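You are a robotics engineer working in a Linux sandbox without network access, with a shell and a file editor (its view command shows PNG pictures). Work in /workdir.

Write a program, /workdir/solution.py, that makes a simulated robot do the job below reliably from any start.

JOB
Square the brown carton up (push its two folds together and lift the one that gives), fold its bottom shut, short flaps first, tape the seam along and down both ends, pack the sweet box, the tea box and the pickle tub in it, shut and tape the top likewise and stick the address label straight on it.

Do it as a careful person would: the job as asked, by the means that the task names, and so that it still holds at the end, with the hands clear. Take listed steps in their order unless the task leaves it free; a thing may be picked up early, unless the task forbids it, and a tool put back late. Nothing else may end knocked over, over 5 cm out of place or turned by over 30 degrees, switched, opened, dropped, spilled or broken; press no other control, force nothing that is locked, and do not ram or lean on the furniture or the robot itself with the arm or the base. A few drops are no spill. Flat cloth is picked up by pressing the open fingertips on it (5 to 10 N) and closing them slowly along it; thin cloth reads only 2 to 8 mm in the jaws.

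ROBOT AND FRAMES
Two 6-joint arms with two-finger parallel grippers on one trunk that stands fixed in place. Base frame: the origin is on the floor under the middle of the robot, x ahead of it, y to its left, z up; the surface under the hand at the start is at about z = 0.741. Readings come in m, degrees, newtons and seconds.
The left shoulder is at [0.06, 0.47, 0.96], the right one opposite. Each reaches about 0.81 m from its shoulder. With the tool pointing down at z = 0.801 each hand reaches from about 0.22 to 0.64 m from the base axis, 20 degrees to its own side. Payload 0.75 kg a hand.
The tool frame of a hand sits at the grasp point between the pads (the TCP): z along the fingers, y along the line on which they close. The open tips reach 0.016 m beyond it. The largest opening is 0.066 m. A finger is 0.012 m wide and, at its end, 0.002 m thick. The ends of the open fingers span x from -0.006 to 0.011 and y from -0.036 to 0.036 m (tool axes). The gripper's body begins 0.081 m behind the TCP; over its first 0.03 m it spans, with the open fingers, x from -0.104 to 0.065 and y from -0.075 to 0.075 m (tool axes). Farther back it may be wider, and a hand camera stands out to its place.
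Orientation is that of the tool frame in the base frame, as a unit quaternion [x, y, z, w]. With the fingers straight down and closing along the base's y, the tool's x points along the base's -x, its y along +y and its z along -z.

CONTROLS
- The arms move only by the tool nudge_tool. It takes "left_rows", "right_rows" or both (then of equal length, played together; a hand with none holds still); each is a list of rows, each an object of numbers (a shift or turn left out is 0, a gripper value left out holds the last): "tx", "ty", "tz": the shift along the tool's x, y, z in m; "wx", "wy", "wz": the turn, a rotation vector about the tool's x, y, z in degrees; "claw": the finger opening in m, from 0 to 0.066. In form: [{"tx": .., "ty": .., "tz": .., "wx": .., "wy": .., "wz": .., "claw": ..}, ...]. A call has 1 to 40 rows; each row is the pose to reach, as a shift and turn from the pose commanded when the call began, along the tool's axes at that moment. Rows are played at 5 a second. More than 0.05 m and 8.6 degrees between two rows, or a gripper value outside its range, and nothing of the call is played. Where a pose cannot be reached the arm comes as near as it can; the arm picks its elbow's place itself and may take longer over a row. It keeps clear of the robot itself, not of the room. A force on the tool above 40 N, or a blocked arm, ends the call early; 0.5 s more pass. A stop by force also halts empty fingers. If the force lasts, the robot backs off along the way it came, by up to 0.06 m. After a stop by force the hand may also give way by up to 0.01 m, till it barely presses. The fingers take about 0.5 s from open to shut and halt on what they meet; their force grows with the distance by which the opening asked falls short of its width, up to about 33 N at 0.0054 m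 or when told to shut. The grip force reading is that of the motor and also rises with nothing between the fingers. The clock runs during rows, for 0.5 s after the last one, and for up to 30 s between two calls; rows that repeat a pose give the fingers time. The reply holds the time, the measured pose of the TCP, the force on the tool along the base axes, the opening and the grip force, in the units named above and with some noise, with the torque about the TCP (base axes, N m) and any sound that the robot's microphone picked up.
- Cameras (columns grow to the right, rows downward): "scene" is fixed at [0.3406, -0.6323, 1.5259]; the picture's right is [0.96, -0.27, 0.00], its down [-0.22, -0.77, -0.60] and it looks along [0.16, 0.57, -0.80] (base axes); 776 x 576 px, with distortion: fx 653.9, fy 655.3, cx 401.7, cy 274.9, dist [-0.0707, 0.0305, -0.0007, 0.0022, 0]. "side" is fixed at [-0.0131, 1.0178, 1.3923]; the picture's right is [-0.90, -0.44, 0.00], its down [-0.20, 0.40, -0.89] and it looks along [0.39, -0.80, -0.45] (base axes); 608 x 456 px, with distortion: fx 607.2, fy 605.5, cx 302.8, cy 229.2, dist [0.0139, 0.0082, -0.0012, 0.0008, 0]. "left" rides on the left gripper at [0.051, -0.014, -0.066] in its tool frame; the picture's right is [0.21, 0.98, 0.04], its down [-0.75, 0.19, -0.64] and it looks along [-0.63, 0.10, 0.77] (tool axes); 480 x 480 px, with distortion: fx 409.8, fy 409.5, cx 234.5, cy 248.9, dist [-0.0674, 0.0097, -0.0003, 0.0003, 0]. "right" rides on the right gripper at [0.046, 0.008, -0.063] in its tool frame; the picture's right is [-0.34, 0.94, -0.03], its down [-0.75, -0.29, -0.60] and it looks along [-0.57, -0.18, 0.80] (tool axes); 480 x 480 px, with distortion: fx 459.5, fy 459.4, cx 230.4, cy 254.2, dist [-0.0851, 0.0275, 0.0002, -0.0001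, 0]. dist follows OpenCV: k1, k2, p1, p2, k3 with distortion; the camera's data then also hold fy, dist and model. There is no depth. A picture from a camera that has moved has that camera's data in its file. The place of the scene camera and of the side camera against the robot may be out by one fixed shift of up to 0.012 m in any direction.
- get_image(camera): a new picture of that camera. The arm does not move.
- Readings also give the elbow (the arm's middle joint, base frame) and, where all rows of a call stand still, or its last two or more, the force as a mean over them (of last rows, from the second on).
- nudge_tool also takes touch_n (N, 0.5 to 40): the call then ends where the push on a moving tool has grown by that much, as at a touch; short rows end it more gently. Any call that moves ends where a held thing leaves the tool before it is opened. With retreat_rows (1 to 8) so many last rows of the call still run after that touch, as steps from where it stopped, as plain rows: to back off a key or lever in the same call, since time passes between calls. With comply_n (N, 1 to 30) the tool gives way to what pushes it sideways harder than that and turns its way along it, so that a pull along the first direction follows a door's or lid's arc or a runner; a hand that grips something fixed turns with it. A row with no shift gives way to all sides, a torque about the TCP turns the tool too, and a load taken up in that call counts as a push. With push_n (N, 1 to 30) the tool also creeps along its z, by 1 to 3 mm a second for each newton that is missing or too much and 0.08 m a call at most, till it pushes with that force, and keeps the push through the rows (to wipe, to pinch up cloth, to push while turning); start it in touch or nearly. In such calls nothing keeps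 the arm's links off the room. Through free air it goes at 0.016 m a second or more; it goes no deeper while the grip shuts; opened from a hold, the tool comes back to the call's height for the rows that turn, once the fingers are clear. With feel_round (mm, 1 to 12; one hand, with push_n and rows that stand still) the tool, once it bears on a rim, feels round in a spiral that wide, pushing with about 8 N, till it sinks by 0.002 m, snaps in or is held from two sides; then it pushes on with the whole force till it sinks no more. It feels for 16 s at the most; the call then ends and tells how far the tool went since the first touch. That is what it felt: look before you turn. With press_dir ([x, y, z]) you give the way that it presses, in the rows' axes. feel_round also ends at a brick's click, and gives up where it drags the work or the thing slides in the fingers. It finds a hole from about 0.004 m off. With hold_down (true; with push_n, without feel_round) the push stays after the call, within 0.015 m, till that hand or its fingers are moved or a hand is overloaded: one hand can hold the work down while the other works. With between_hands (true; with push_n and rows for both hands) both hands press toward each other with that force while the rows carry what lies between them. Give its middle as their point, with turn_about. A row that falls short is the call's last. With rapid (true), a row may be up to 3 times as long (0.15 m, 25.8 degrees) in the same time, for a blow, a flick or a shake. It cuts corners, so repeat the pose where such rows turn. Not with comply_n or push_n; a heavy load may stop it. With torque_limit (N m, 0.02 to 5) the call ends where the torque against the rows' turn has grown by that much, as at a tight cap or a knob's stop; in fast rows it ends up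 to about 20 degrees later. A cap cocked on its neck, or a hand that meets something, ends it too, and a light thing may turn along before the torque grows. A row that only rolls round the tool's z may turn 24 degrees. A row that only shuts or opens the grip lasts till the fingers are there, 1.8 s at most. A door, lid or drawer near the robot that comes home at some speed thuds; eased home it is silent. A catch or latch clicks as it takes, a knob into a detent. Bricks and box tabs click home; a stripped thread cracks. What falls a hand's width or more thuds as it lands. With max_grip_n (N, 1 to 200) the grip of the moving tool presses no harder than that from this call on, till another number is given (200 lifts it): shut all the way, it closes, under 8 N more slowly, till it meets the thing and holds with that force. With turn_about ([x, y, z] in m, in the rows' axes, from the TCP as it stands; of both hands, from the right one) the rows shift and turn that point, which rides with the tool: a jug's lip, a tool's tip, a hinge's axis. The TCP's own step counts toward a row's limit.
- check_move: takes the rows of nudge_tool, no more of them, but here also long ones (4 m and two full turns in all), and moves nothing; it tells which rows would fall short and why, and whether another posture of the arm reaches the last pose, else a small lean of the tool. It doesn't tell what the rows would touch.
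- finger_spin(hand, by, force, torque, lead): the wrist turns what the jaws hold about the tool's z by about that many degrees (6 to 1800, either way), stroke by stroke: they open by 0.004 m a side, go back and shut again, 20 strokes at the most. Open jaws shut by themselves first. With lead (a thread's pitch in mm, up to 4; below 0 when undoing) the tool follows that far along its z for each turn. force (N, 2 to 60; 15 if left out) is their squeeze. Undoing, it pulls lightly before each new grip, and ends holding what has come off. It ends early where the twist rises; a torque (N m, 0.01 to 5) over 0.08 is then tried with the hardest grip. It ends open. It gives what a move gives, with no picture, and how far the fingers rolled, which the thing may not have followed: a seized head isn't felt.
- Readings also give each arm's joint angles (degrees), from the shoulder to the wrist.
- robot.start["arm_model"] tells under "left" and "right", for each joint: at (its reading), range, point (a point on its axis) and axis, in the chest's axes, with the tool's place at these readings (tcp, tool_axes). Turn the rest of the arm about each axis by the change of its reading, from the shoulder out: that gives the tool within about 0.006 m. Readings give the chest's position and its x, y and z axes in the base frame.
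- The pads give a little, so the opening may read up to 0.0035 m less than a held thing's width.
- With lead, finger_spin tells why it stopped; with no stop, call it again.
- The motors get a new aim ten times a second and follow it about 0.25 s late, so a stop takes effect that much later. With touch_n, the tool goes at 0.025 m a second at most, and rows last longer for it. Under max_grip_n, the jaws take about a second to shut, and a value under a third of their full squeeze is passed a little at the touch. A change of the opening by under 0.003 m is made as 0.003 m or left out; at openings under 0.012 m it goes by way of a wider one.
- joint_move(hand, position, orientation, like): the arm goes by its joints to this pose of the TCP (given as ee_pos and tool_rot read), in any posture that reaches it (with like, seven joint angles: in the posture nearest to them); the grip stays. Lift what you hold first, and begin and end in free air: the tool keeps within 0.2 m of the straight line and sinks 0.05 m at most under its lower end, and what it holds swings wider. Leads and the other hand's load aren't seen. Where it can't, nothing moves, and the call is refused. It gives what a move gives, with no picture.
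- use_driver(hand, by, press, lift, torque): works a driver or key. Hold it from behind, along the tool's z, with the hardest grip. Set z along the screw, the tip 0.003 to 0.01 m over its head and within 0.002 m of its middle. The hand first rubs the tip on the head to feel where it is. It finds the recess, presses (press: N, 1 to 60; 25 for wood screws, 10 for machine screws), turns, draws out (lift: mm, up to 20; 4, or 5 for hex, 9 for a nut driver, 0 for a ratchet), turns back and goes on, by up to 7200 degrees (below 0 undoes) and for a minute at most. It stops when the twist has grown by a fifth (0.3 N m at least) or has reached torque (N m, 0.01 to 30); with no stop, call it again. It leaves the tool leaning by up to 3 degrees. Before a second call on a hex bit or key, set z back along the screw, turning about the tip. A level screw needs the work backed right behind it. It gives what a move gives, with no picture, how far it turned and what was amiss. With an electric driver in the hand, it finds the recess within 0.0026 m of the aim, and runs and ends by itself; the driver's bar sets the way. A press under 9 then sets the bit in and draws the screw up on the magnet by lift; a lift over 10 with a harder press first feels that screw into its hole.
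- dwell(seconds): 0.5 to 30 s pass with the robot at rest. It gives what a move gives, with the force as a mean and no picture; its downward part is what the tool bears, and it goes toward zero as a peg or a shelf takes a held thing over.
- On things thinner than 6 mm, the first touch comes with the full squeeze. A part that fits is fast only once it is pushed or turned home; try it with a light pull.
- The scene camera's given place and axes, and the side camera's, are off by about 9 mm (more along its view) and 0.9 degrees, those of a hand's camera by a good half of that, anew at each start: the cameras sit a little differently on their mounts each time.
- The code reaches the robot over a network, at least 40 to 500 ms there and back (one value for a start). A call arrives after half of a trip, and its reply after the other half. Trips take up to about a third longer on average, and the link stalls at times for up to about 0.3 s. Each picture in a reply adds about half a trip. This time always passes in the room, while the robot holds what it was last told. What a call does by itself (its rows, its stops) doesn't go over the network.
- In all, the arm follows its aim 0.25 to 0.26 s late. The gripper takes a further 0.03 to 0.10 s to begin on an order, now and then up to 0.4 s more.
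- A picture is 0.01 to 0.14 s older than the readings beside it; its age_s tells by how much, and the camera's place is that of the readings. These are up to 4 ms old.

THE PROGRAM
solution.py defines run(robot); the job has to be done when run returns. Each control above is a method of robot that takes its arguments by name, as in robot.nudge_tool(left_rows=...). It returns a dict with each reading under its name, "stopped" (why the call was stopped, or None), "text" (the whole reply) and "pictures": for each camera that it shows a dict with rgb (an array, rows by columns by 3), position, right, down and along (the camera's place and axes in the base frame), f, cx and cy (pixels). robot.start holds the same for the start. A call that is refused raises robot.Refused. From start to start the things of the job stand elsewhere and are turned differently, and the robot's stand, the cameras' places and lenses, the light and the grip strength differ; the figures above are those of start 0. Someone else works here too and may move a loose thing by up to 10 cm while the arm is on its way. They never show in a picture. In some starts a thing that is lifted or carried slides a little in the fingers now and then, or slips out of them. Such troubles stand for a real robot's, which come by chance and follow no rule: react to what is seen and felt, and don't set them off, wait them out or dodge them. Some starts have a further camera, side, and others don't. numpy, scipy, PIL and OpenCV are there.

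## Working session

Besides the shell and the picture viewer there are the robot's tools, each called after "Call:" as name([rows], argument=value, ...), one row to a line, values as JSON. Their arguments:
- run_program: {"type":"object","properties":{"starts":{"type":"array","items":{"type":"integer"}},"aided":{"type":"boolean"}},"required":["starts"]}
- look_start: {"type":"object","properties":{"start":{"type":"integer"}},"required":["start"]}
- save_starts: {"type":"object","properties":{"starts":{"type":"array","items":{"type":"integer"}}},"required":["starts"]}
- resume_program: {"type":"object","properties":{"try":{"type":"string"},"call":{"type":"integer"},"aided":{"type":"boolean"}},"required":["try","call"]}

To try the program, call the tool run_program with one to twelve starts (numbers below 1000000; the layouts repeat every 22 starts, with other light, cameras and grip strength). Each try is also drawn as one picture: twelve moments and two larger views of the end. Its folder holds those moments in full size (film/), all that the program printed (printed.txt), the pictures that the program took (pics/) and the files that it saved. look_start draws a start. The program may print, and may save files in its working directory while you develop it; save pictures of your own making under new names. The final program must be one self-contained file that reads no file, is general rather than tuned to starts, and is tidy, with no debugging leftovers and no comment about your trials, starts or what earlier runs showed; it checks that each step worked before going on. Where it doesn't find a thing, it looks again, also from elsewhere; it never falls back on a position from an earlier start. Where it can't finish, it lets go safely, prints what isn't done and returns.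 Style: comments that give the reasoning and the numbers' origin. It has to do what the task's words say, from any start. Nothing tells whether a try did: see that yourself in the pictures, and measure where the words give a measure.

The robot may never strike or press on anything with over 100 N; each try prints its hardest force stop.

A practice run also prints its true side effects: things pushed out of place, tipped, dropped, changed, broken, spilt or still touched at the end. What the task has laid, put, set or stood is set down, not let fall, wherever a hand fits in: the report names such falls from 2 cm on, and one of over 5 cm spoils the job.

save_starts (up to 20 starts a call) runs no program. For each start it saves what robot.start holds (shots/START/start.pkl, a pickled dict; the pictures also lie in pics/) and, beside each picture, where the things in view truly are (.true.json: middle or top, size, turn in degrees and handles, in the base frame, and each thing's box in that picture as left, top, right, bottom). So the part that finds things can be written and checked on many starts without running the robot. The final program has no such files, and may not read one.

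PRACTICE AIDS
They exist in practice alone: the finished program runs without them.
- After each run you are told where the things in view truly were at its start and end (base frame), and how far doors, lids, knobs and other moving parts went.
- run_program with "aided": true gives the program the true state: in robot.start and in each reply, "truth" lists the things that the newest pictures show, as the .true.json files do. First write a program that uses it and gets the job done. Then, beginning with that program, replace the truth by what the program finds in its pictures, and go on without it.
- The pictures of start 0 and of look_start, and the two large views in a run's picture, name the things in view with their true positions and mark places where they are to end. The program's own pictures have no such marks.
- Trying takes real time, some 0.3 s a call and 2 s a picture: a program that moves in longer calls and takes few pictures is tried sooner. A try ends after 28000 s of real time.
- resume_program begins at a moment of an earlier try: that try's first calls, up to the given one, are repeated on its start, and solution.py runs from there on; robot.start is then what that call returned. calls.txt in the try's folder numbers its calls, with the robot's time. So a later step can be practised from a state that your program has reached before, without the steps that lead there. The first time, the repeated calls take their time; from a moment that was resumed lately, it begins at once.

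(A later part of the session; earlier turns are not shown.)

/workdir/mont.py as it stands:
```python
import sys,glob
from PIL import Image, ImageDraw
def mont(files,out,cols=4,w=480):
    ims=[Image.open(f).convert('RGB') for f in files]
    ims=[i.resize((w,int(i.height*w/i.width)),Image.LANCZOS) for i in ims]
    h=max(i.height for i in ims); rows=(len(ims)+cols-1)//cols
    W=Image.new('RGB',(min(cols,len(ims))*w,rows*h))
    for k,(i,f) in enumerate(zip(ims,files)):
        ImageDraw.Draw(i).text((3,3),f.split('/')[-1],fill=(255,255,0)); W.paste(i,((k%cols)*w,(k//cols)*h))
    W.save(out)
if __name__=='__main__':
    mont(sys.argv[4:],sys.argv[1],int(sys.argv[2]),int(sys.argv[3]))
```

View /workdir/v/a.png

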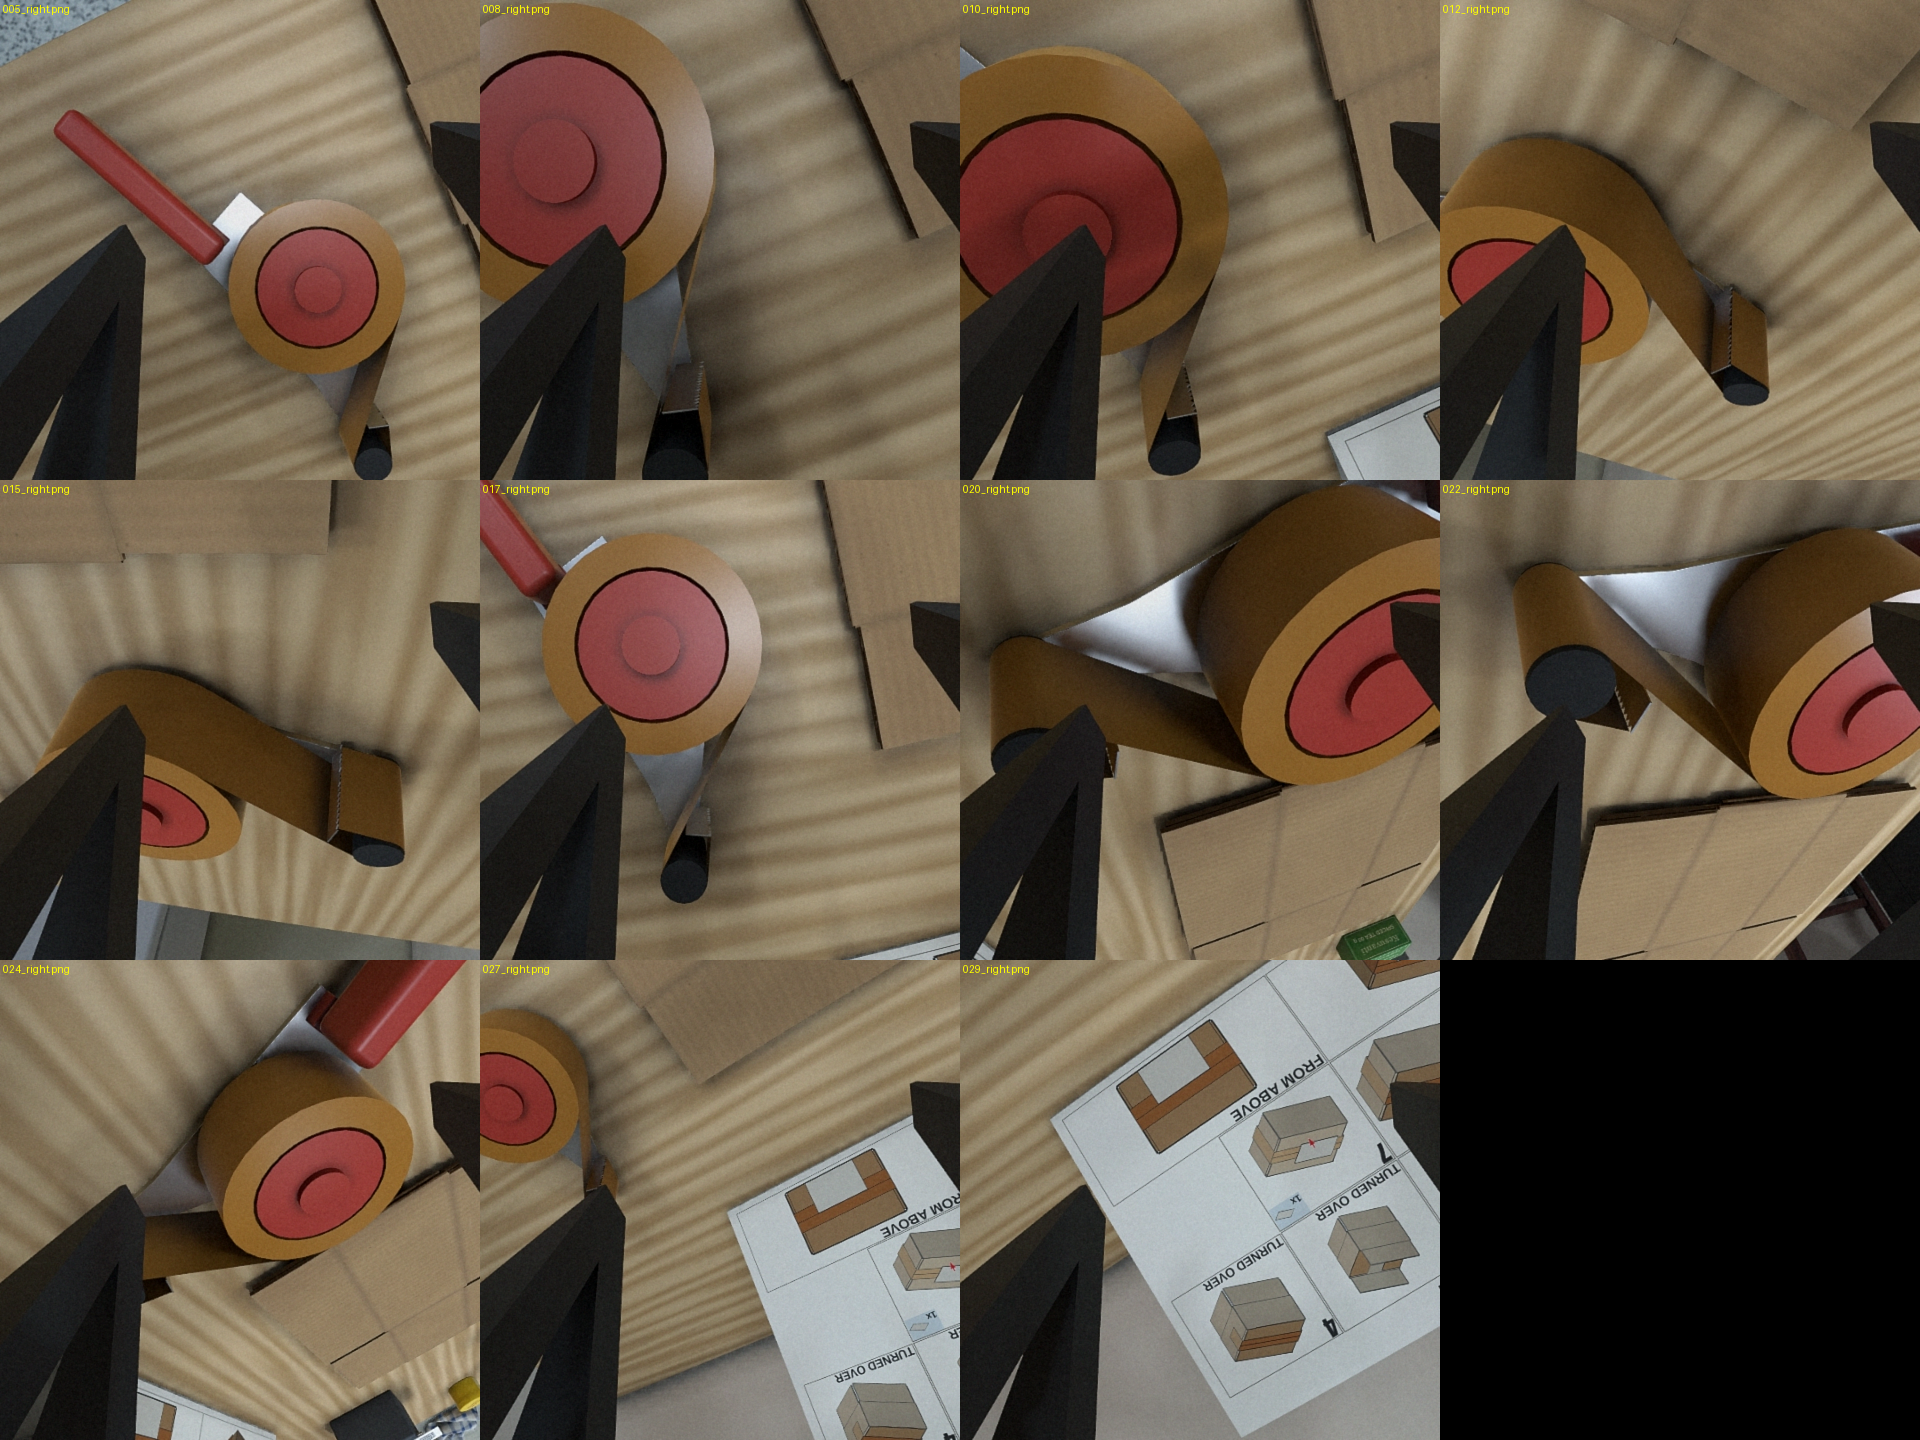

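```bash
cd /workdir; python3 - <<'E'
from PIL import Image
im=Image.open('shots/4/pics/000_scene.png').crop((400,10,776,390)).resize((1128,1140),Image.LANCZOS).rotate(32,Image.BICUBIC)
im.save('v/a.png')
E
```

```text
(no output)
```

View /workdir/v/a.png

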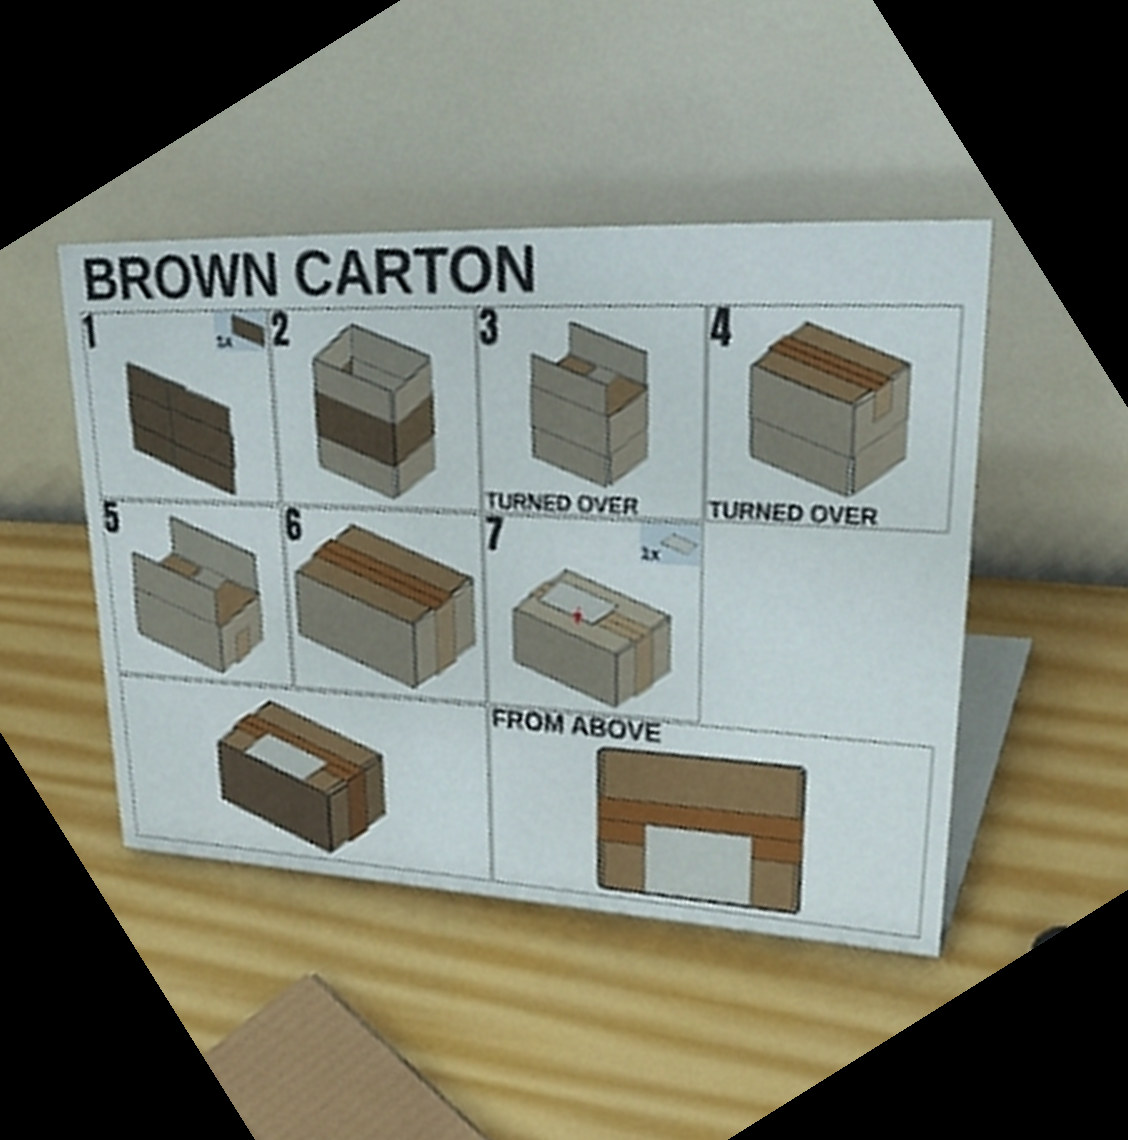

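View /workdir/runs/002_start0/film.png

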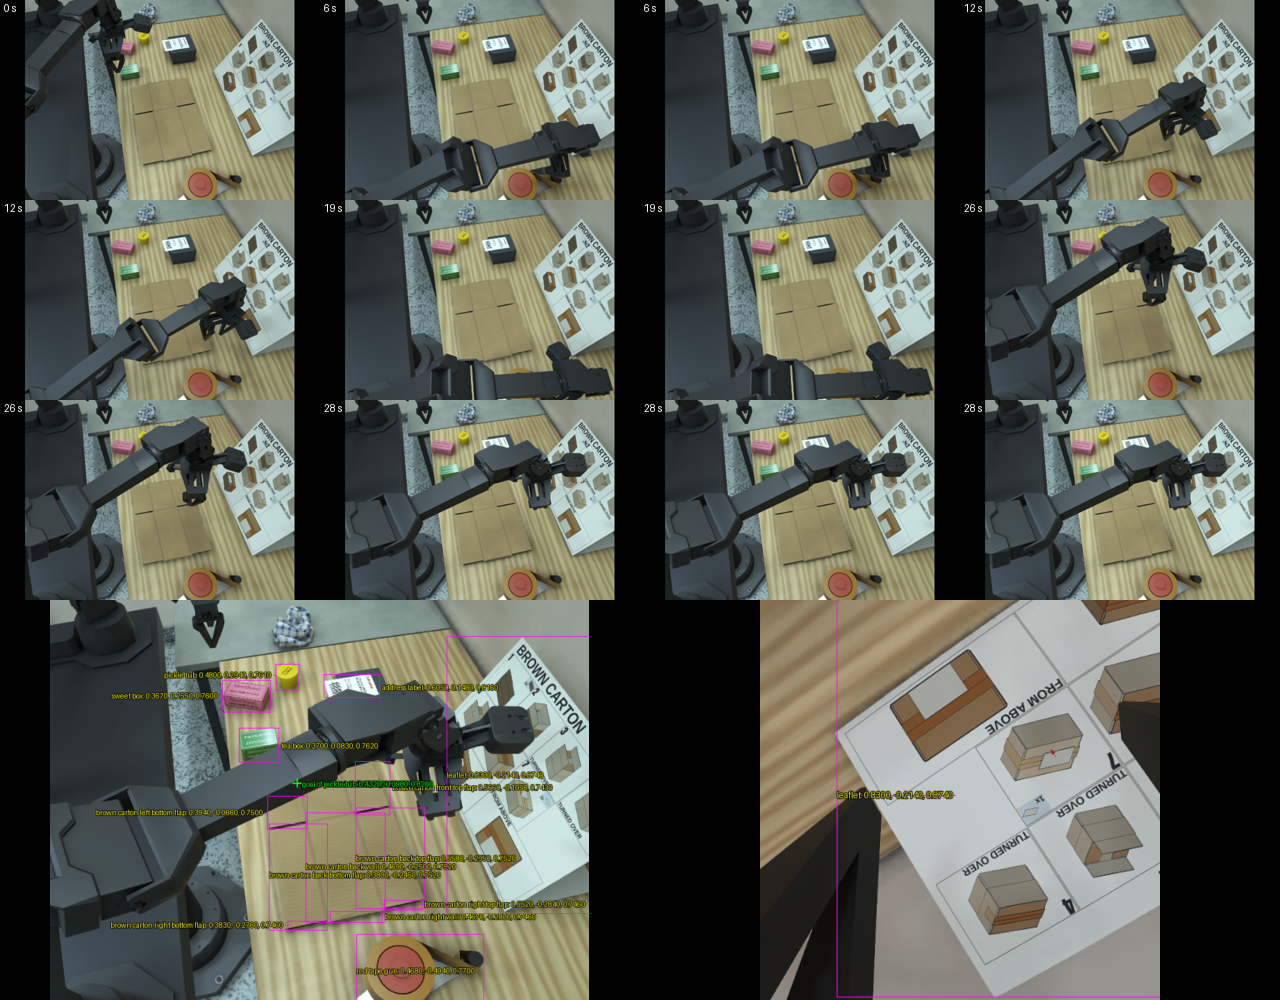

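```bash
cd /workdir
cat > src/kin.py <<'E'
import numpy as np, cv2, pickle, time, os
from scipy.spatial.transform import Rotation as Rot

UP = np.array([0., 0., 1.])
def unit(v):
    v=np.asarray(v,float); return v/np.linalg.norm(v)
def frame(z,y):
    z=unit(z); y=np.asarray(y,float); y=unit(y-z*(y@z)); return np.column_stack([np.cross(y,z),y,z])
def frame_zx(z,x):
    z=unit(z); x=np.asarray(x,float); x=unit(x-z*(x@z)); return np.column_stack([x,np.cross(z,x),z])
def rot(axis,deg): return Rot.from_rotvec(unit(axis)*np.radians(deg)).as_matrix()
def rv(R): return Rot.from_matrix(R).as_rotvec()
def Rv(w): return Rot.from_rotvec(w).as_matrix()
SIDE={'left':1.,'right':-1.}
UPPER,FORE,HAND,CRANK=np.hypot(.3,.06),.3,.2,np.arctan2(.06,.3)
LO=np.radians([-175,-104,2,-175,-105,-175]); HI=np.radians([175,70,178,175,126,175])
def shoulder(h): return np.array([.06,.47*SIDE[h],.96])
def Ry(a): c,s=np.cos(a),np.sin(a); return np.array([[c,0,s],[0,1,0],[-s,0,c]])
def Rz(a): c,s=np.cos(a),np.sin(a); return np.array([[c,-s,0],[s,c,0],[0,0,1]])
def chain(h,q):
    s=-SIDE[h]; p=shoulder(h); pts=[];ax=[]
    R=Rz(s*q[0]); pts+=[p,p]; ax+=[s*UP,R[:,1]]
    R=R@Ry(q[1]); p=p+R@[.06,0,.3]; pts.append(p); ax.append(R[:,1])
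    R=R@Ry(q[2]); p=p+R@[0,0,FORE]; pts+=[p,p,p]; ax.append(s*R[:,2])
    R=R@Rz(s*q[3]); ax.append(R[:,1])
    R=R@Ry(q[4]); ax.append(s*R[:,2])
    R=R@Rz(s*q[5]); p=p+R@[0,0,HAND]
    return p,R,np.array(pts),np.array(ax)
def fk(h,q): return chain(h,q)[:2]
def jac(h,q):
    p,R,pts,ax=chain(h,q); return np.vstack([np.cross(ax,p-pts).T,ax.T])
def wrap(a): return (a+np.pi)%(2*np.pi)-np.pi
def ik(h,p,R,flip=False):
    s=-SIDE[h]; w=p-HAND*R[:,2]-shoulder(h); d=np.linalg.norm(w)
    if d>UPPER+FORE-1e-4 or d<.06: return None
    az=np.arctan2(w[1],w[0]); el=np.arctan2(np.hypot(w[0],w[1]),w[2])
    a=np.arccos((UPPER**2+d*d-FORE**2)/(2*UPPER*d)); b=np.arccos((FORE**2+d*d-UPPER**2)/(2*FORE*d))
    q1=el-a-CRANK; q2=el+b-q1
    M=(Rz(az)@Ry(q1+q2)).T@R
    q4=np.arccos(np.clip(M[2,2],-1,1)); q3=np.arctan2(M[1,2],M[0,2]); q5=np.arctan2(M[2,1],-M[2,0])
    if flip: q4=-q4; q3=wrap(q3+np.pi); q5=wrap(q5+np.pi)
    return np.array([s*az,q1,q2,s*q3,q4,s*q5])
def joints(r,h): return np.radians(np.delete(r[h+'_joint angles'],2))
E
python3 - <<'E'
exec(open('src/kin.py').read())
for i in (0,3,7,10,11):
    s=pickle.load(open(f'shots/{i}/start.pkl','rb'))
    for h in SIDE:
        m=s['arm_model'][h]; q=np.radians(np.delete(m['at'],2))
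        p,R=fk(h,q); print(h,((p-m['tcp']-[0,0,.96])*1000).round(1),np.degrees(rv(R@np.array(m['tool_axes']))).round(2), np.degrees(ik(h,p,R)-q).round(3))
        pic=s['pictures'][h]; print('    cam',(R.T@(pic['position']-p)).round(4),(R.T@pic['along']).round(2),(R.T@pic['right']).round(2))
E
cat > src/bot0.py <<'E'
class Bot:
    def __init__(s,robot):
        s.r=robot; s.last=robot.start; s.log=[]
        s.truth={}
        s.note(robot.start)
        if 'time' not in s.last: s.last=robot.dwell(seconds=0.5); s.note(s.last)
        s.cmd={h:s.pose(h) for h in ('left','right')}
        s.mount={}
    def note(s,r):
        for x in r.get('truth') or []: s.truth[x['name']]=x
    def pose(s,h):
        return np.array(s.last[h+'_ee_pos']),Rot.from_quat(s.last[h+'_tool_rot']).as_matrix()
    def F(s,h): return np.array(s.last[h+'_ft_force'])
    def rows(s,h,path):
        p0,R0=s.cmd[h]; out=[]
        for p,R,c in path:
            q=ik(h,p,R)
            if q is None or (q<LO).any() or (q>HI).any(): print('UNREACH',h,p.round(3),None if q is None else np.degrees(q).round())
            t=R0.T@(p-p0); w=Rot.from_matrix(R0.T@R).as_rotvec(degrees=True)
            d=dict(zip(('tx','ty','tz','wx','wy','wz'),map(float,[*t,*w])))
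            if c is not None: d['claw']=float(c)
            out.append(d)
        return out
    def rec(s,r,kind):
        s.note(r)
        if 'time' in r: s.last=r
        s.log.append(dict(kind=kind,cmd=dict(s.cmd),last={k:v for k,v in s.last.items() if k not in('pictures','truth')},truth=r.get('truth'),pictures=r.get('pictures'),stopped=r['stopped']))
    def save(s): pickle.dump(s.log,open('log.pkl','wb'))
    def play(s,paths,**kw):
        n=len(next(iter(paths.values())))
        for i in range(0,n,40):
            a={h+'_rows':s.rows(h,p[i:i+40]) for h,p in paths.items()}
            r=s.r.nudge_tool(**a,**kw); s.last=r
            for h,p in paths.items():
                s.cmd[h]=p[i:i+40][-1][:2]
            extra=[l for l in r['text'].split('\n') if l.split(':')[0] not in r]
            if extra: print('TEXT',extra)
            if r['stopped']:
                print('STOP',r['stopped'])
                for h in paths: s.cmd[h]=s.pose(h)
            s.rec(r,'move')
            if r['stopped']: break
        return r
    def move(s,step=0.04,ang=8,n=1,hold=0,opts={},**goals):
        for h,g in goals.items():
            p0,R0=s.cmd[h]
            n=max(n,int(np.ceil(np.linalg.norm(np.array(g[0])-p0)/step)),int(np.ceil(np.degrees(Rot.from_matrix(R0.T@g[1]).magnitude())/ang)))
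        paths={}
        for h,g in goals.items():
            p0,R0=s.cmd[h]; w=Rot.from_matrix(R0.T@g[1]).as_rotvec()
            paths[h]=[(p0+(np.array(g[0])-p0)*k/n,R0@Rot.from_rotvec(w*k/n).as_matrix(),g[2] if len(g)>2 else None) for k in list(range(1,n+1))+[n]*hold]
        return s.play(paths,**opts)
    def jmove(s,h,p,R,like=None):
        kw={} if like is None else dict(like=like)
        r=s.r.joint_move(hand=h,position=list(map(float,p)),orientation=Rot.from_matrix(R).as_quat().tolist(),**kw)
        s.cmd[h]=(np.array(p,float),R); s.rec(r,'jmove'); return r
    def dwell(s,t):
        r=s.r.dwell(seconds=t); s.rec(r,'dwell'); return r
    def show(s,tag,hs=('left','right')):
        for h in hs:
            p,R=s.pose(h); pc,Rc=s.cmd[h]
            print(f"{tag} #{len(s.log)} t={s.last['time']} {h[0]} p={p.round(4).tolist()} e={((p-pc)*1000).round(1).tolist()} er={Rot.from_matrix(R@Rc.T).as_rotvec(degrees=True).round(1).tolist()} F={s.last[h+'_ft_force']} w={s.last[h+'_width']} g={s.last[h+'_grip_force']} q={np.degrees(joints(s.last,h)).round().astype(int).tolist()}".replace(', ',','))
    def pic(s,*cs):
        for c in cs:
            r=s.r.get_image(camera=c); s.rec(r,'pic'); pic=r['pictures'][c]
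            if c in SIDE and c not in s.mount:
                p0,R0=s.pose(c)
                s.mount[c]=(R0.T@(pic['position']-p0),R0.T@np.column_stack([pic['right'],pic['down'],pic['along']]))
        return pic
    def carton(s,tag=''):
        T=s.truth; c=T['brown carton']
        g=lambda n: T.get('brown carton '+n,{}).get('now')
        print(tag,'CARTON',c['centre'],'yaw',c.get('yaw'),'tilt',c.get('tilt'),'wall',g('right wall'),g('left wall'),'bot LRFB',[g(n+' bottom flap') for n in('left','right','front','back')],'top',[g(n+' top flap') for n in('left','right','front','back')])
def run(robot):
    b=Bot(robot); t0=time.time()
    try: main(b)
    finally:
        b.save(); print('real',round(time.time()-t0))
E
cat > exp/e2.py <<'E'
def main(b):
    rng=np.random.default_rng(0)
    b.pic('left','right')
    c=b.truth['brown carton']; a=np.radians(c['yaw']); v=-np.array([np.cos(a),np.sin(a),0]); mid=np.array(c['centre'])-v*.075
    def park(h):
        d=rot(UP,-SIDE[h]*10)@[1,0,0]
        return shoulder(h)+d*.3+UP*.08, frame_zx(-UP,-d)
    for h,o in (('right','left'),('left','right')):
        b.move(**{o:park(o)})
        k=0
        while k<16:
            tgt=mid+rng.uniform(-.05,.05,3)*[1,1,0]+(v*.05 if h=='left' else 0)
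            cam=tgt+[rng.uniform(-.25,.05),SIDE[h]*rng.uniform(-.05,.3),rng.uniform(.22,.42)]
            d=unit(tgt-cam); cpos,C=b.mount[h]
            back=unit((shoulder(h)-cam)*[1,1,0])
            R=frame_zx(d,rot(d,rng.uniform(-170,170))@back)@frame_zx(C[:,2],[1,0,0]).T
            p=cam-R@cpos; q=ik(h,p,R)
            if q is None or (q<LO+.1).any() or (q>HI-.1).any() or q[4]<.3 or abs(q[3])>1.5 or p[0]>.55 or p[2]<.93 or (p-.2*R[:,2])[2]<.95 or p[0]<.28 or q[2]<.5: continue
            try: b.jmove(h,p,R,like=np.insert(np.degrees(q),2,0).tolist())
            except b.r.Refused as e: print(e); continue
            b.show('j',[h]); b.pic(h); k+=1
            if k%4==0:
                b.move(**{h:(p+rng.uniform(-.02,.02,3),R@Rv(rng.uniform(-.1,.1,3)),rng.choice([0,.03,.066]))},hold=3); b.show('m',[h]); b.pic(h,'scene')
                b.move(**{h:(p,R,.066)},hold=3); b.show('m',[h]); b.pic(h)
    b.move(left=park('left')); b.pic('scene','side')
E
cat src/kin.py src/bot0.py exp/e2.py > solution.py
```

```text
left [ 0.2 -0.3 -0.3] [-0.    0.05 -0.05] [ 0.  0. -0.  0. -0. -0.]
    cam [ 0.0524 -0.0136 -0.0662] [-0.63  0.1   0.77] [0.21 0.98 0.04]
right [ 0.2  0.3 -0.4] [-0.    0.04  0.04] [ 0. -0.  0.  0. -0.  0.]
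    cam [ 0.0463  0.0084 -0.0647] [-0.57 -0.18  0.8 ] [-0.34  0.94 -0.03]
left [ 0.1 -0.4 -0.3] [-0.    0.05 -0.05] [ 0.  0.  0. -0. -0.  0.]
    cam [ 0.0509 -0.011  -0.0682] [-0.62  0.15  0.77] [0.25 0.97 0.02]
right [ 0.2  0.3 -0.4] [0.   0.05 0.04] [ 0. -0.  0. -0.  0.  0.]
    cam [ 0.0476  0.0185 -0.0669] [-0.54 -0.07  0.84] [-0.2   0.98 -0.04]
left [ 0.  -0.2 -0.6] [ 0.    0.05 -0.05] [ 0. -0.  0.  0. -0.  0.]
    cam [ 0.0541 -0.0092 -0.0647] [-0.52  0.17  0.83] [0.35 0.94 0.02]
right [ 0.3  0.2 -0.3] [-0.01  0.05  0.05] [-0.  0.  0. -0. -0. -0.]
    cam [ 0.0493  0.0164 -0.0651] [-0.52 -0.1   0.85] [-0.24  0.97 -0.03]
left [ 0.3  0.3 -0.2] [ 0.    0.04 -0.04] [ 0. -0.  0. -0.  0.  0.]
    cam [ 0.0543 -0.0097 -0.0647] [-0.64  0.14  0.75] [0.31 0.95 0.08]
right [ 0.2  0.3 -0.3] [0.01 0.04 0.05] [ 0.  0.  0.  0. -0.  0.]
    cam [ 0.0543  0.0125 -0.069 ] [-0.59 -0.19  0.78] [-0.29  0.96  0.01]
left [ 0.  -0.3 -0.5] [-0.01  0.05 -0.05] [ 0. -0.  0.  0.  0.  0.]
    cam [ 0.0561 -0.0112 -0.0676] [-0.59  0.09  0.8 ] [0.19 0.98 0.03]
right [ 0.3 -0.  -0.4] [-0.    0.05  0.04] [-0.  0.  0. -0. -0. -0.]
    cam [ 0.0447  0.0137 -0.0659] [-0.55 -0.14  0.82] [-0.23  0.97  0.01]
```

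Call:
run_program(starts=[0,5], aided=true)

```text
start 0: the program ran to its end; ended at 129 s after 111 calls; force stops 0; side effects: none; picture: runs/003_start0/film.png
truly, at the start (base frame, m): brown carton middle [0.477, -0.1, 0.743], turned -93.0 degrees; sweet box middle [0.367, 0.255, 0.76], turned -28.0 degrees; brown carton inside top [0.432, -0.098, 0.82], turned -93.0 degrees; tea box middle [0.37, 0.083, 0.762], turned 177.0 degrees; pickle tub middle [0.48, 0.294, 0.761], turned -135.0 degrees; address label middle [0.605, 0.148, 0.816], turned -93.0 degrees; brown carton left bottom flap middle [0.394, -0.066, 0.75], turned to 0.0 degrees (shut 90.0, open 0.0); brown carton front bottom flap middle [0.388, -0.096, 0.743], turned to 0.0 degrees (shut 90.0, open 0.0); brown carton back bottom flap middle [0.38, -0.245, 0.752], turned to 0.0 degrees (shut 90.0, open 0.0); brown carton left wall middle [0.478, -0.07, 0.75], turned to 2.0 degrees (shut 90.0, open 0.0); brown carton right bottom flap middle [0.383, -0.276, 0.746], turned to -0.0 degrees (shut 90.0, open 0.0); brown carton back wall middle [0.469, -0.25, 0.752], turned to 178.0 degrees (shut 90.0, open 0.0); brown carton right wall middle [0.467, -0.28, 0.746], turned to 2.0 degrees (shut 90.0, open 0.0); brown carton left top flap middle [0.563, -0.075, 0.75], turned to 0.0 degrees (shut 90.0, open 0.0); brown carton front top flap middle [0.566, -0.105, 0.743], turned to 0.0 degrees (shut 90.0, open 0.0); brown carton back top flap middle [0.558, -0.255, 0.752], turned to 0.0 degrees (shut 90.0, open 0.0)
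truly, at the end (base frame, m): brown carton middle [0.477, -0.1, 0.743], turned -93.0 degrees; sweet box middle [0.367, 0.255, 0.76], turned -28.0 degrees; brown carton inside top [0.432, -0.098, 0.82], turned -93.0 degrees; tea box middle [0.37, 0.083, 0.762], turned 177.0 degrees; pickle tub middle [0.48, 0.294, 0.761], turned -135.0 degrees; address label middle [0.605, 0.148, 0.816], turned -93.0 degrees; red tape gun middle [0.468, -0.494, 0.77], turned 21.0 degrees; brown carton right bottom flap middle [0.383, -0.276, 0.746], turned to -0.0 degrees (shut 90.0, open 0.0); brown carton back bottom flap middle [0.38, -0.245, 0.752], turned to 0.0 degrees (shut 90.0, open 0.0); brown carton right wall middle [0.467, -0.28, 0.746], turned to 2.0 degrees (shut 90.0, open 0.0); roti cloth middle [0.546, 0.506, 0.76], its own corners [[0.554, 0.549, 0.742], [0.576, 0.484, 0.742], [0.48, 0.441, 0.744], [0.509, 0.554, 0.772]], 17% lying open; brown carton back wall middle [0.469, -0.25, 0.752], turned to 178.0 degrees (shut 90.0, open 0.0); brown carton right top flap middle [0.552, -0.284, 0.746], turned to -0.0 degrees (shut 90.0, open 0.0); brown carton back top flap middle [0.558, -0.255, 0.752], turned to 0.0 degrees (shut 90.0, open 0.0); brown carton front bottom flap middle [0.388, -0.096, 0.743], turned to 0.0 degrees (shut 90.0, open 0.0)
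truly, parts that move: brown carton left bottom flap turns from 90 (shut) to 0 (open) degrees: 0 at the start, 0 to 0 on the way, 0 at the end; brown carton front bottom flap turns from 90 (shut) to 0 (open) degrees: 0 at the start, 0 to 0 on the way, 0 at the end; brown carton back bottom flap turns from 90 (shut) to 0 (open) degrees: 0 at the start, 0 to 0 on the way, 0 at the end; brown carton left wall turns from 90 (shut) to 0 (open) degrees: 2 at the start, 2 to 2 on the way, 2 at the end; brown carton right bottom flap turns from 90 (shut) to 0 (open) degrees: -0 at the start, -0 to -0 on the way, -0 at the end; brown carton back wall turns from 90 (shut) to 0 (open) degrees: 178 at the start, 178 to 178 on the way, 178 at the end; brown carton right wall turns from 90 (shut) to 0 (open) degrees: 2 at the start, 2 to 2 on the way, 2 at the end; brown carton left top flap turns from 90 (shut) to 0 (open) degrees: 0 at the start, 0 to 0 on the way, 0 at the end
676,-0.1178,1.0106] e=[1.1,4.5,-16.0] er=[1.6,0.6,0.1] F=[-4.6,11.8,-2.4] w=0.0657 g=0.1 q=[61,42,42,5,59,130]
j #70 t=83.8 l p=[0.455,-0.0542,0.956] e=[1.2,4.1,-14.2] er=[1.1,1.1,0.5] F=[-5.5,11.1,-1.6] w=0.0657 g=0.1 q=[62,50,40,-34,66,-98]
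j #72 t=85.7 l p=[0.508,0.1335,0.9769] e=[-0.3,-0.8,-19.2] er=[2.0,1.4,-0.6] F=[6.3,-5.2,0.0] w=0.0657 g=0.1 q=[42,23,79,-17,51,-87]
j #74 t=88.1 l p=[0.3167,0.0729,1.0038] e=[1.3,0.5,-13.6] er=[2.0,1.1,0.3] F=[1.3,-6.1,-1.3] w=0.0657 g=0.1 q=[80,15,108,-81,66,-37]
j #76 t=92.4 l p=[0.2977,0.029,0.9606] e=[-3.7,-0.1,-5.1] er=[0.8,-0.1,-0.7] F=[0.1,0.6,0.6] w=0.0657 g=0.1 q=[49,11,114,83,34,6]
m #78 t=94.1 l p=[0.3107,0.0253,0.9552] e=[2.3,1.7,-3.7] er=[0.6,0.4,0.2] F=[0.6,-0.4,1.8] w=0.0 g=25.8 q=[50,12,116,99,30,-8]
m #81 t=96.0 l p=[0.2953,0.0319,0.9477] e=[-6.1,2.8,-18.0] er=[2.0,1.4,-0.4] F=[1.5,-1.9,-2.8] w=0.0657 g=0.1 q=[49,12,115,83,34,6]
j #83 t=97.8 l p=[0.4511,0.1301,1.0462] e=[-2.6,1.0,-11.6] er=[1.1,0.8,-0.3] F=[-5.6,2.2,-0.9] w=0.0657 g=0.1 q=[21,16,100,84,62,56]
j #85 t=101.0 l p=[0.297,0.0524,0.9343] e=[-0.5,5.5,-9.3] er=[0.9,0.9,0.7] F=[-2.0,5.6,0.4] w=0.0657 g=0.0 q=[69,22,86,-22,66,-8]
j #87 t=102.9 l p=[0.4598,0.1397,1.0542] e=[-2.3,0.8,-10.9] er=[1.0,0.9,0.2] F=[-6.0,5.0,-3.1] w=0.0657 g=0.0 q=[46,23,62,-18,82,-67]
j #89 t=104.7 l p=[0.2972,0.139,1.0249] e=[3.0,1.0,-11.1] er=[1.4,0.7,-0.1] F=[4.6,-5.0,1.0] w=0.0657 g=0.1 q=[53,7,88,2,82,-10]
m #91 t=106.4 l p=[0.3066,0.1362,1.0231] e=[-1.2,-1.3,-11.9] er=[1.5,1.1,0.2] F=[3.6,-5.9,2.5] w=0.0657 g=0.1 q=[53,6,90,0,77,-12]
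m #94 t=108.4 l p=[0.293,0.1418,1.0279] e=[-1.2,3.8,-8.1] er=[1.2,0.8,-0.1] F=[-2.4,5.5,-2.8] w=0.0657 g=0.1 q=[54,6,89,2,82,-10]
j #96 t=110.5 l p=[0.3642,0.0578,1.0426] e=[1.1,1.5,-9.5] er=[0.8,0.9,0.4] F=[-5.5,10.5,-4.5] w=0.0657 g=0.0 q=[62,42,33,-25,112,-30]
j #98 t=113.6 l p=[0.4335,0.1158,1.0055] e=[-0.7,-1.0,-17.3] er=[1.1,1.1,-0.7] F=[6.9,-1.5,-1.4] w=0.0657 g=0.1 q=[23,23,92,74,70,33]
j #100 t=117.6 l p=[0.4361,0.0226,0.9523] e=[-0.4,4.2,-10.4] er=[0.8,1.0,0.6] F=[-2.8,3.6,1.8] w=0.0657 g=0.0 q=[62,27,91,-73,40,-48]
j #102 t=121.3 l p=[0.2849,-0.0299,0.9501] e=[1.5,2.0,-16.9] er=[1.9,0.5,-0.2] F=[2.9,-4.3,-0.7] w=0.0657 g=0.0 q=[60,16,105,58,18,54]
m #104 t=123.0 l p=[0.2815,-0.0248,0.9451] e=[1.0,2.2,-17.0] er=[1.4,0.9,-0.0] F=[3.8,-6.4,-0.7] w=0.0657 g=0.0 q=[62,15,108,59,12,58]
m #107 t=125.0 l p=[0.2796,-0.0278,0.9536] e=[-3.8,4.1,-13.4] er=[1.4,0.9,0.1] F=[-2.4,2.1,0.6] w=0.0657 g=0.0 q=[61,15,106,59,17,54]
real 106

start 5: the program ran to its end; ended at 151 s after 111 calls; force stops 0; side effects: none; picture: runs/003_start5/film.png
truly, at the start (base frame, m): brown carton middle [0.46, -0.073, 0.741], turned -63.0 degrees; sweet box middle [0.355, 0.15, 0.758], turned 68.0 degrees; brown carton inside top [0.42, -0.093, 0.818], turned -63.0 degrees; tea box middle [0.459, 0.303, 0.76], turned 101.0 degrees; pickle tub middle [0.37, 0.286, 0.76], turned 48.0 degrees; address label middle [0.635, 0.13, 0.815], turned -61.0 degrees; roti cloth middle [0.501, 0.525, 0.758], its own corners [[0.505, 0.568, 0.74], [0.532, 0.504, 0.74], [0.44, 0.454, 0.742], [0.46, 0.57, 0.77]], 17% lying open; brown carton left bottom flap middle [0.371, -0.085, 0.748], turned to 0.0 degrees (shut 90.0, open 0.0); brown carton front bottom flap middle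 [0.381, -0.113, 0.741], turned to 0.0 degrees (shut 90.0, open 0.0); brown carton left wall middle [0.446, -0.046, 0.748], turned to 2.0 degrees (shut 90.0, open 0.0); label feeder middle [0.658, 0.143, 0.777], turned -61.0 degrees; brown carton back bottom flap middle [0.449, -0.247, 0.75], turned to 0.0 degrees (shut 90.0, open 0.0); brown carton left top flap middle [0.522, -0.007, 0.748], turned to 0.0 degrees (shut 90.0, open 0.0); brown carton front top flap middle [0.539, -0.032, 0.741], turned to 0.0 degrees (shut 90.0, open 0.0); brown carton right bottom flap middle [0.467, -0.272, 0.744], turned to -0.0 degrees (shut 90.0, open 0.0); brown carton back wall middle [0.528, -0.206, 0.75], turned to 178.0 degrees (shut 90.0, open 0.0)
truly, at the end (base frame, m): brown carton middle [0.46, -0.073, 0.741], turned -63.0 degrees; sweet box middle [0.355, 0.15, 0.758], turned 68.0 degrees; brown carton inside top [0.42, -0.093, 0.818], turned -63.0 degrees; tea box middle [0.459, 0.303, 0.76], turned 101.0 degrees; pickle tub middle [0.37, 0.286, 0.76], turned 48.0 degrees; address label middle [0.635, 0.13, 0.815], turned -61.0 degrees; red tape gun middle [0.511, -0.452, 0.768], turned 33.0 degrees; roti cloth middle [0.501, 0.525, 0.758], its own corners [[0.505, 0.568, 0.74], [0.532, 0.504, 0.74], [0.44, 0.454, 0.742], [0.46, 0.57, 0.77]], 17% lying open; brown carton right bottom flap middle [0.467, -0.272, 0.744], turned to -0.0 degrees (shut 90.0, open 0.0); brown carton back bottom flap middle [0.449, -0.247, 0.75], turned to 0.0 degrees (shut 90.0, open 0.0); brown carton back wall middle [0.528, -0.206, 0.75], turned to 178.0 degrees (shut 90.0, open 0.0); brown carton front bottom flap middle [0.381, -0.113, 0.741], turned to 0.0 degrees (shut 90.0,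 open 0.0); brown carton left bottom flap middle [0.371, -0.085, 0.748], turned to 0.0 degrees (shut 90.0, open 0.0); brown carton right top flap middle [0.618, -0.194, 0.744], turned to -0.0 degrees (shut 90.0, open 0.0)
truly, parts that move: brown carton left bottom flap turns from 90 (shut) to 0 (open) degrees: 0 at the start, 0 to 0 on the way, 0 at the end; brown carton front bottom flap turns from 90 (shut) to 0 (open) degrees: 0 at the start, 0 to 0 on the way, 0 at the end; brown carton left wall turns from 90 (shut) to 0 (open) degrees: 2 at the start, 2 to 2 on the way, 2 at the end; brown carton back bottom flap turns from 90 (shut) to 0 (open) degrees: 0 at the start, 0 to 0 on the way, 0 at the end; brown carton left top flap turns from 90 (shut) to 0 (open) degrees: 0 at the start, 0 to 0 on the way, 0 at the end; brown carton front top flap turns from 90 (shut) to 0 (open) degrees: 0 at the start, 0 to 0 on the way, 0 at the end; brown carton right bottom flap turns from 90 (shut) to 0 (open) degrees: -0 at the start, -0 to -0 on the way, -0 at the end; brown carton back wall turns from 90 (shut) to 0 (open) degrees: 178 at the start, 178 to 178 on the way, 178 at the end
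793,0.0644,1.0578] e=[0.9,0.4,-16.2] er=[1.4,1.3,-0.2] F=[4.1,-4.2,0.3] w=0.0658 g=0.1 q=[46,2,104,38,26,116]
j #70 t=99.1 l p=[0.4784,0.1322,1.0542] e=[-2.6,1.1,-12.2] er=[1.2,1.1,0.1] F=[-5.8,2.4,0.3] w=0.0658 g=0.1 q=[24,14,91,60,52,97]
j #72 t=102.4 l p=[0.3798,0.0956,0.9216] e=[-0.8,5.5,-8.9] er=[1.0,1.2,0.7] F=[-4.0,3.3,0.2] w=0.0658 g=0.0 q=[43,25,84,18,64,-31]
j #74 t=105.1 l p=[0.4349,-0.0178,0.9552] e=[-1.6,4.4,-13.1] er=[1.0,1.1,0.6] F=[-4.2,8.7,-0.7] w=0.0658 g=0.1 q=[60,42,52,-27,68,-101]
j #76 t=107.5 l p=[0.4899,0.1649,0.9791] e=[0.1,0.3,-17.4] er=[1.7,1.4,-0.2] F=[6.7,-4.6,0.5] w=0.0658 g=0.0 q=[37,19,82,-5,56,-98]
m #78 t=109.9 l p=[0.4929,0.1547,0.996] e=[-4.9,-1.6,-11.2] er=[0.8,1.1,-0.4] F=[-5.6,3.8,-1.5] w=0.0 g=23.7 q=[35,21,76,2,61,-101]
m #81 t=112.9 l p=[0.4914,0.1665,0.9787] e=[1.6,1.9,-17.8] er=[1.3,1.6,-0.3] F=[7.3,-4.5,0.5] w=0.0659 g=0.0 q=[36,19,82,-4,55,-98]
j #83 t=115.5 l p=[0.325,0.1439,0.9461] e=[2.3,3.1,-11.5] er=[1.2,0.7,-0.2] F=[4.4,-3.1,-1.9] w=0.0659 g=0.0 q=[39,8,107,30,56,-28]
j #85 t=118.4 l p=[0.4535,0.1694,1.0418] e=[-4.3,-0.6,-10.8] er=[1.3,0.6,-0.6] F=[-5.5,1.1,0.1] w=0.0659 g=0.0 q=[18,10,105,78,56,59]
j #87 t=122.0 l p=[0.2831,0.0736,0.9391] e=[-0.4,5.6,-8.8] er=[1.0,0.8,0.9] F=[-1.0,5.2,-0.1] w=0.0659 g=0.0 q=[66,13,98,-16,56,-12]
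j #89 t=124.4 l p=[0.443,0.1648,1.058] e=[-2.0,0.9,-9.9] er=[0.9,1.1,0.2] F=[-6.0,5.0,-2.7] w=0.0659 g=0.0 q=[41,18,68,-7,82,-72]
m #91 t=126.8 l p=[0.4581,0.1717,1.0525] e=[-2.5,2.5,-9.7] er=[1.0,1.4,0.2] F=[-5.1,4.8,-3.1] w=0.0 g=25.9 q=[38,19,67,-3,81,-79]
m #94 t=129.7 l p=[0.4471,0.1654,1.0518] e=[2.1,1.5,-16.1] er=[1.3,1.2,0.1] F=[5.8,-6.0,1.6] w=0.0659 g=0.3 q=[41,18,68,-7,82,-72]
j #96 t=133.0 l p=[0.4662,0.0283,0.9648] e=[-4.4,0.1,-12.7] er=[1.3,0.7,-0.5] F=[-10.1,6.0,-1.3] w=0.0659 g=0.1 q=[33,46,49,49,80,51]
j #98 t=135.7 l p=[0.2888,0.1587,1.035] e=[2.0,0.4,-9.3] er=[1.1,1.4,0.6] F=[4.2,-3.8,1.0] w=0.0659 g=0.1 q=[49,-1,97,10,74,-15]
j #100 t=138.4 l p=[0.3508,0.0781,1.045] e=[0.8,2.8,-9.2] er=[1.0,0.9,0.5] F=[-4.6,7.0,-3.0] w=0.0659 g=0.1 q=[60,28,55,-16,99,-27]
j #102 t=140.4 l p=[0.3395,0.0424,1.0217] e=[-2.6,1.0,-10.0] er=[1.5,0.4,-0.7] F=[-5.5,8.0,-3.7] w=0.0659 g=0.0 q=[58,36,44,-4,102,-17]
m #104 t=142.7 l p=[0.3397,0.0458,1.0171] e=[2.1,-0.6,-18.3] er=[1.6,1.1,-0.0] F=[5.6,-9.2,2.5] w=0.0 g=25.9 q=[58,32,51,-4,97,-16]
m #107 t=145.7 l p=[0.3392,0.041,1.0223] e=[-2.9,-0.4,-9.4] er=[1.2,0.5,-0.5] F=[-4.4,6.4,-2.5] w=0.0659 g=0.1 q=[58,36,44,-4,102,-16]
real 115
```

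```bash
cd /workdir; ls runs; python3 mont.py v/a.png 8 240 $(ls runs/003_start0/pics/*{right,left}.png | tail -n 48)
```

```text
002_start0
003_start0
003_start5
```

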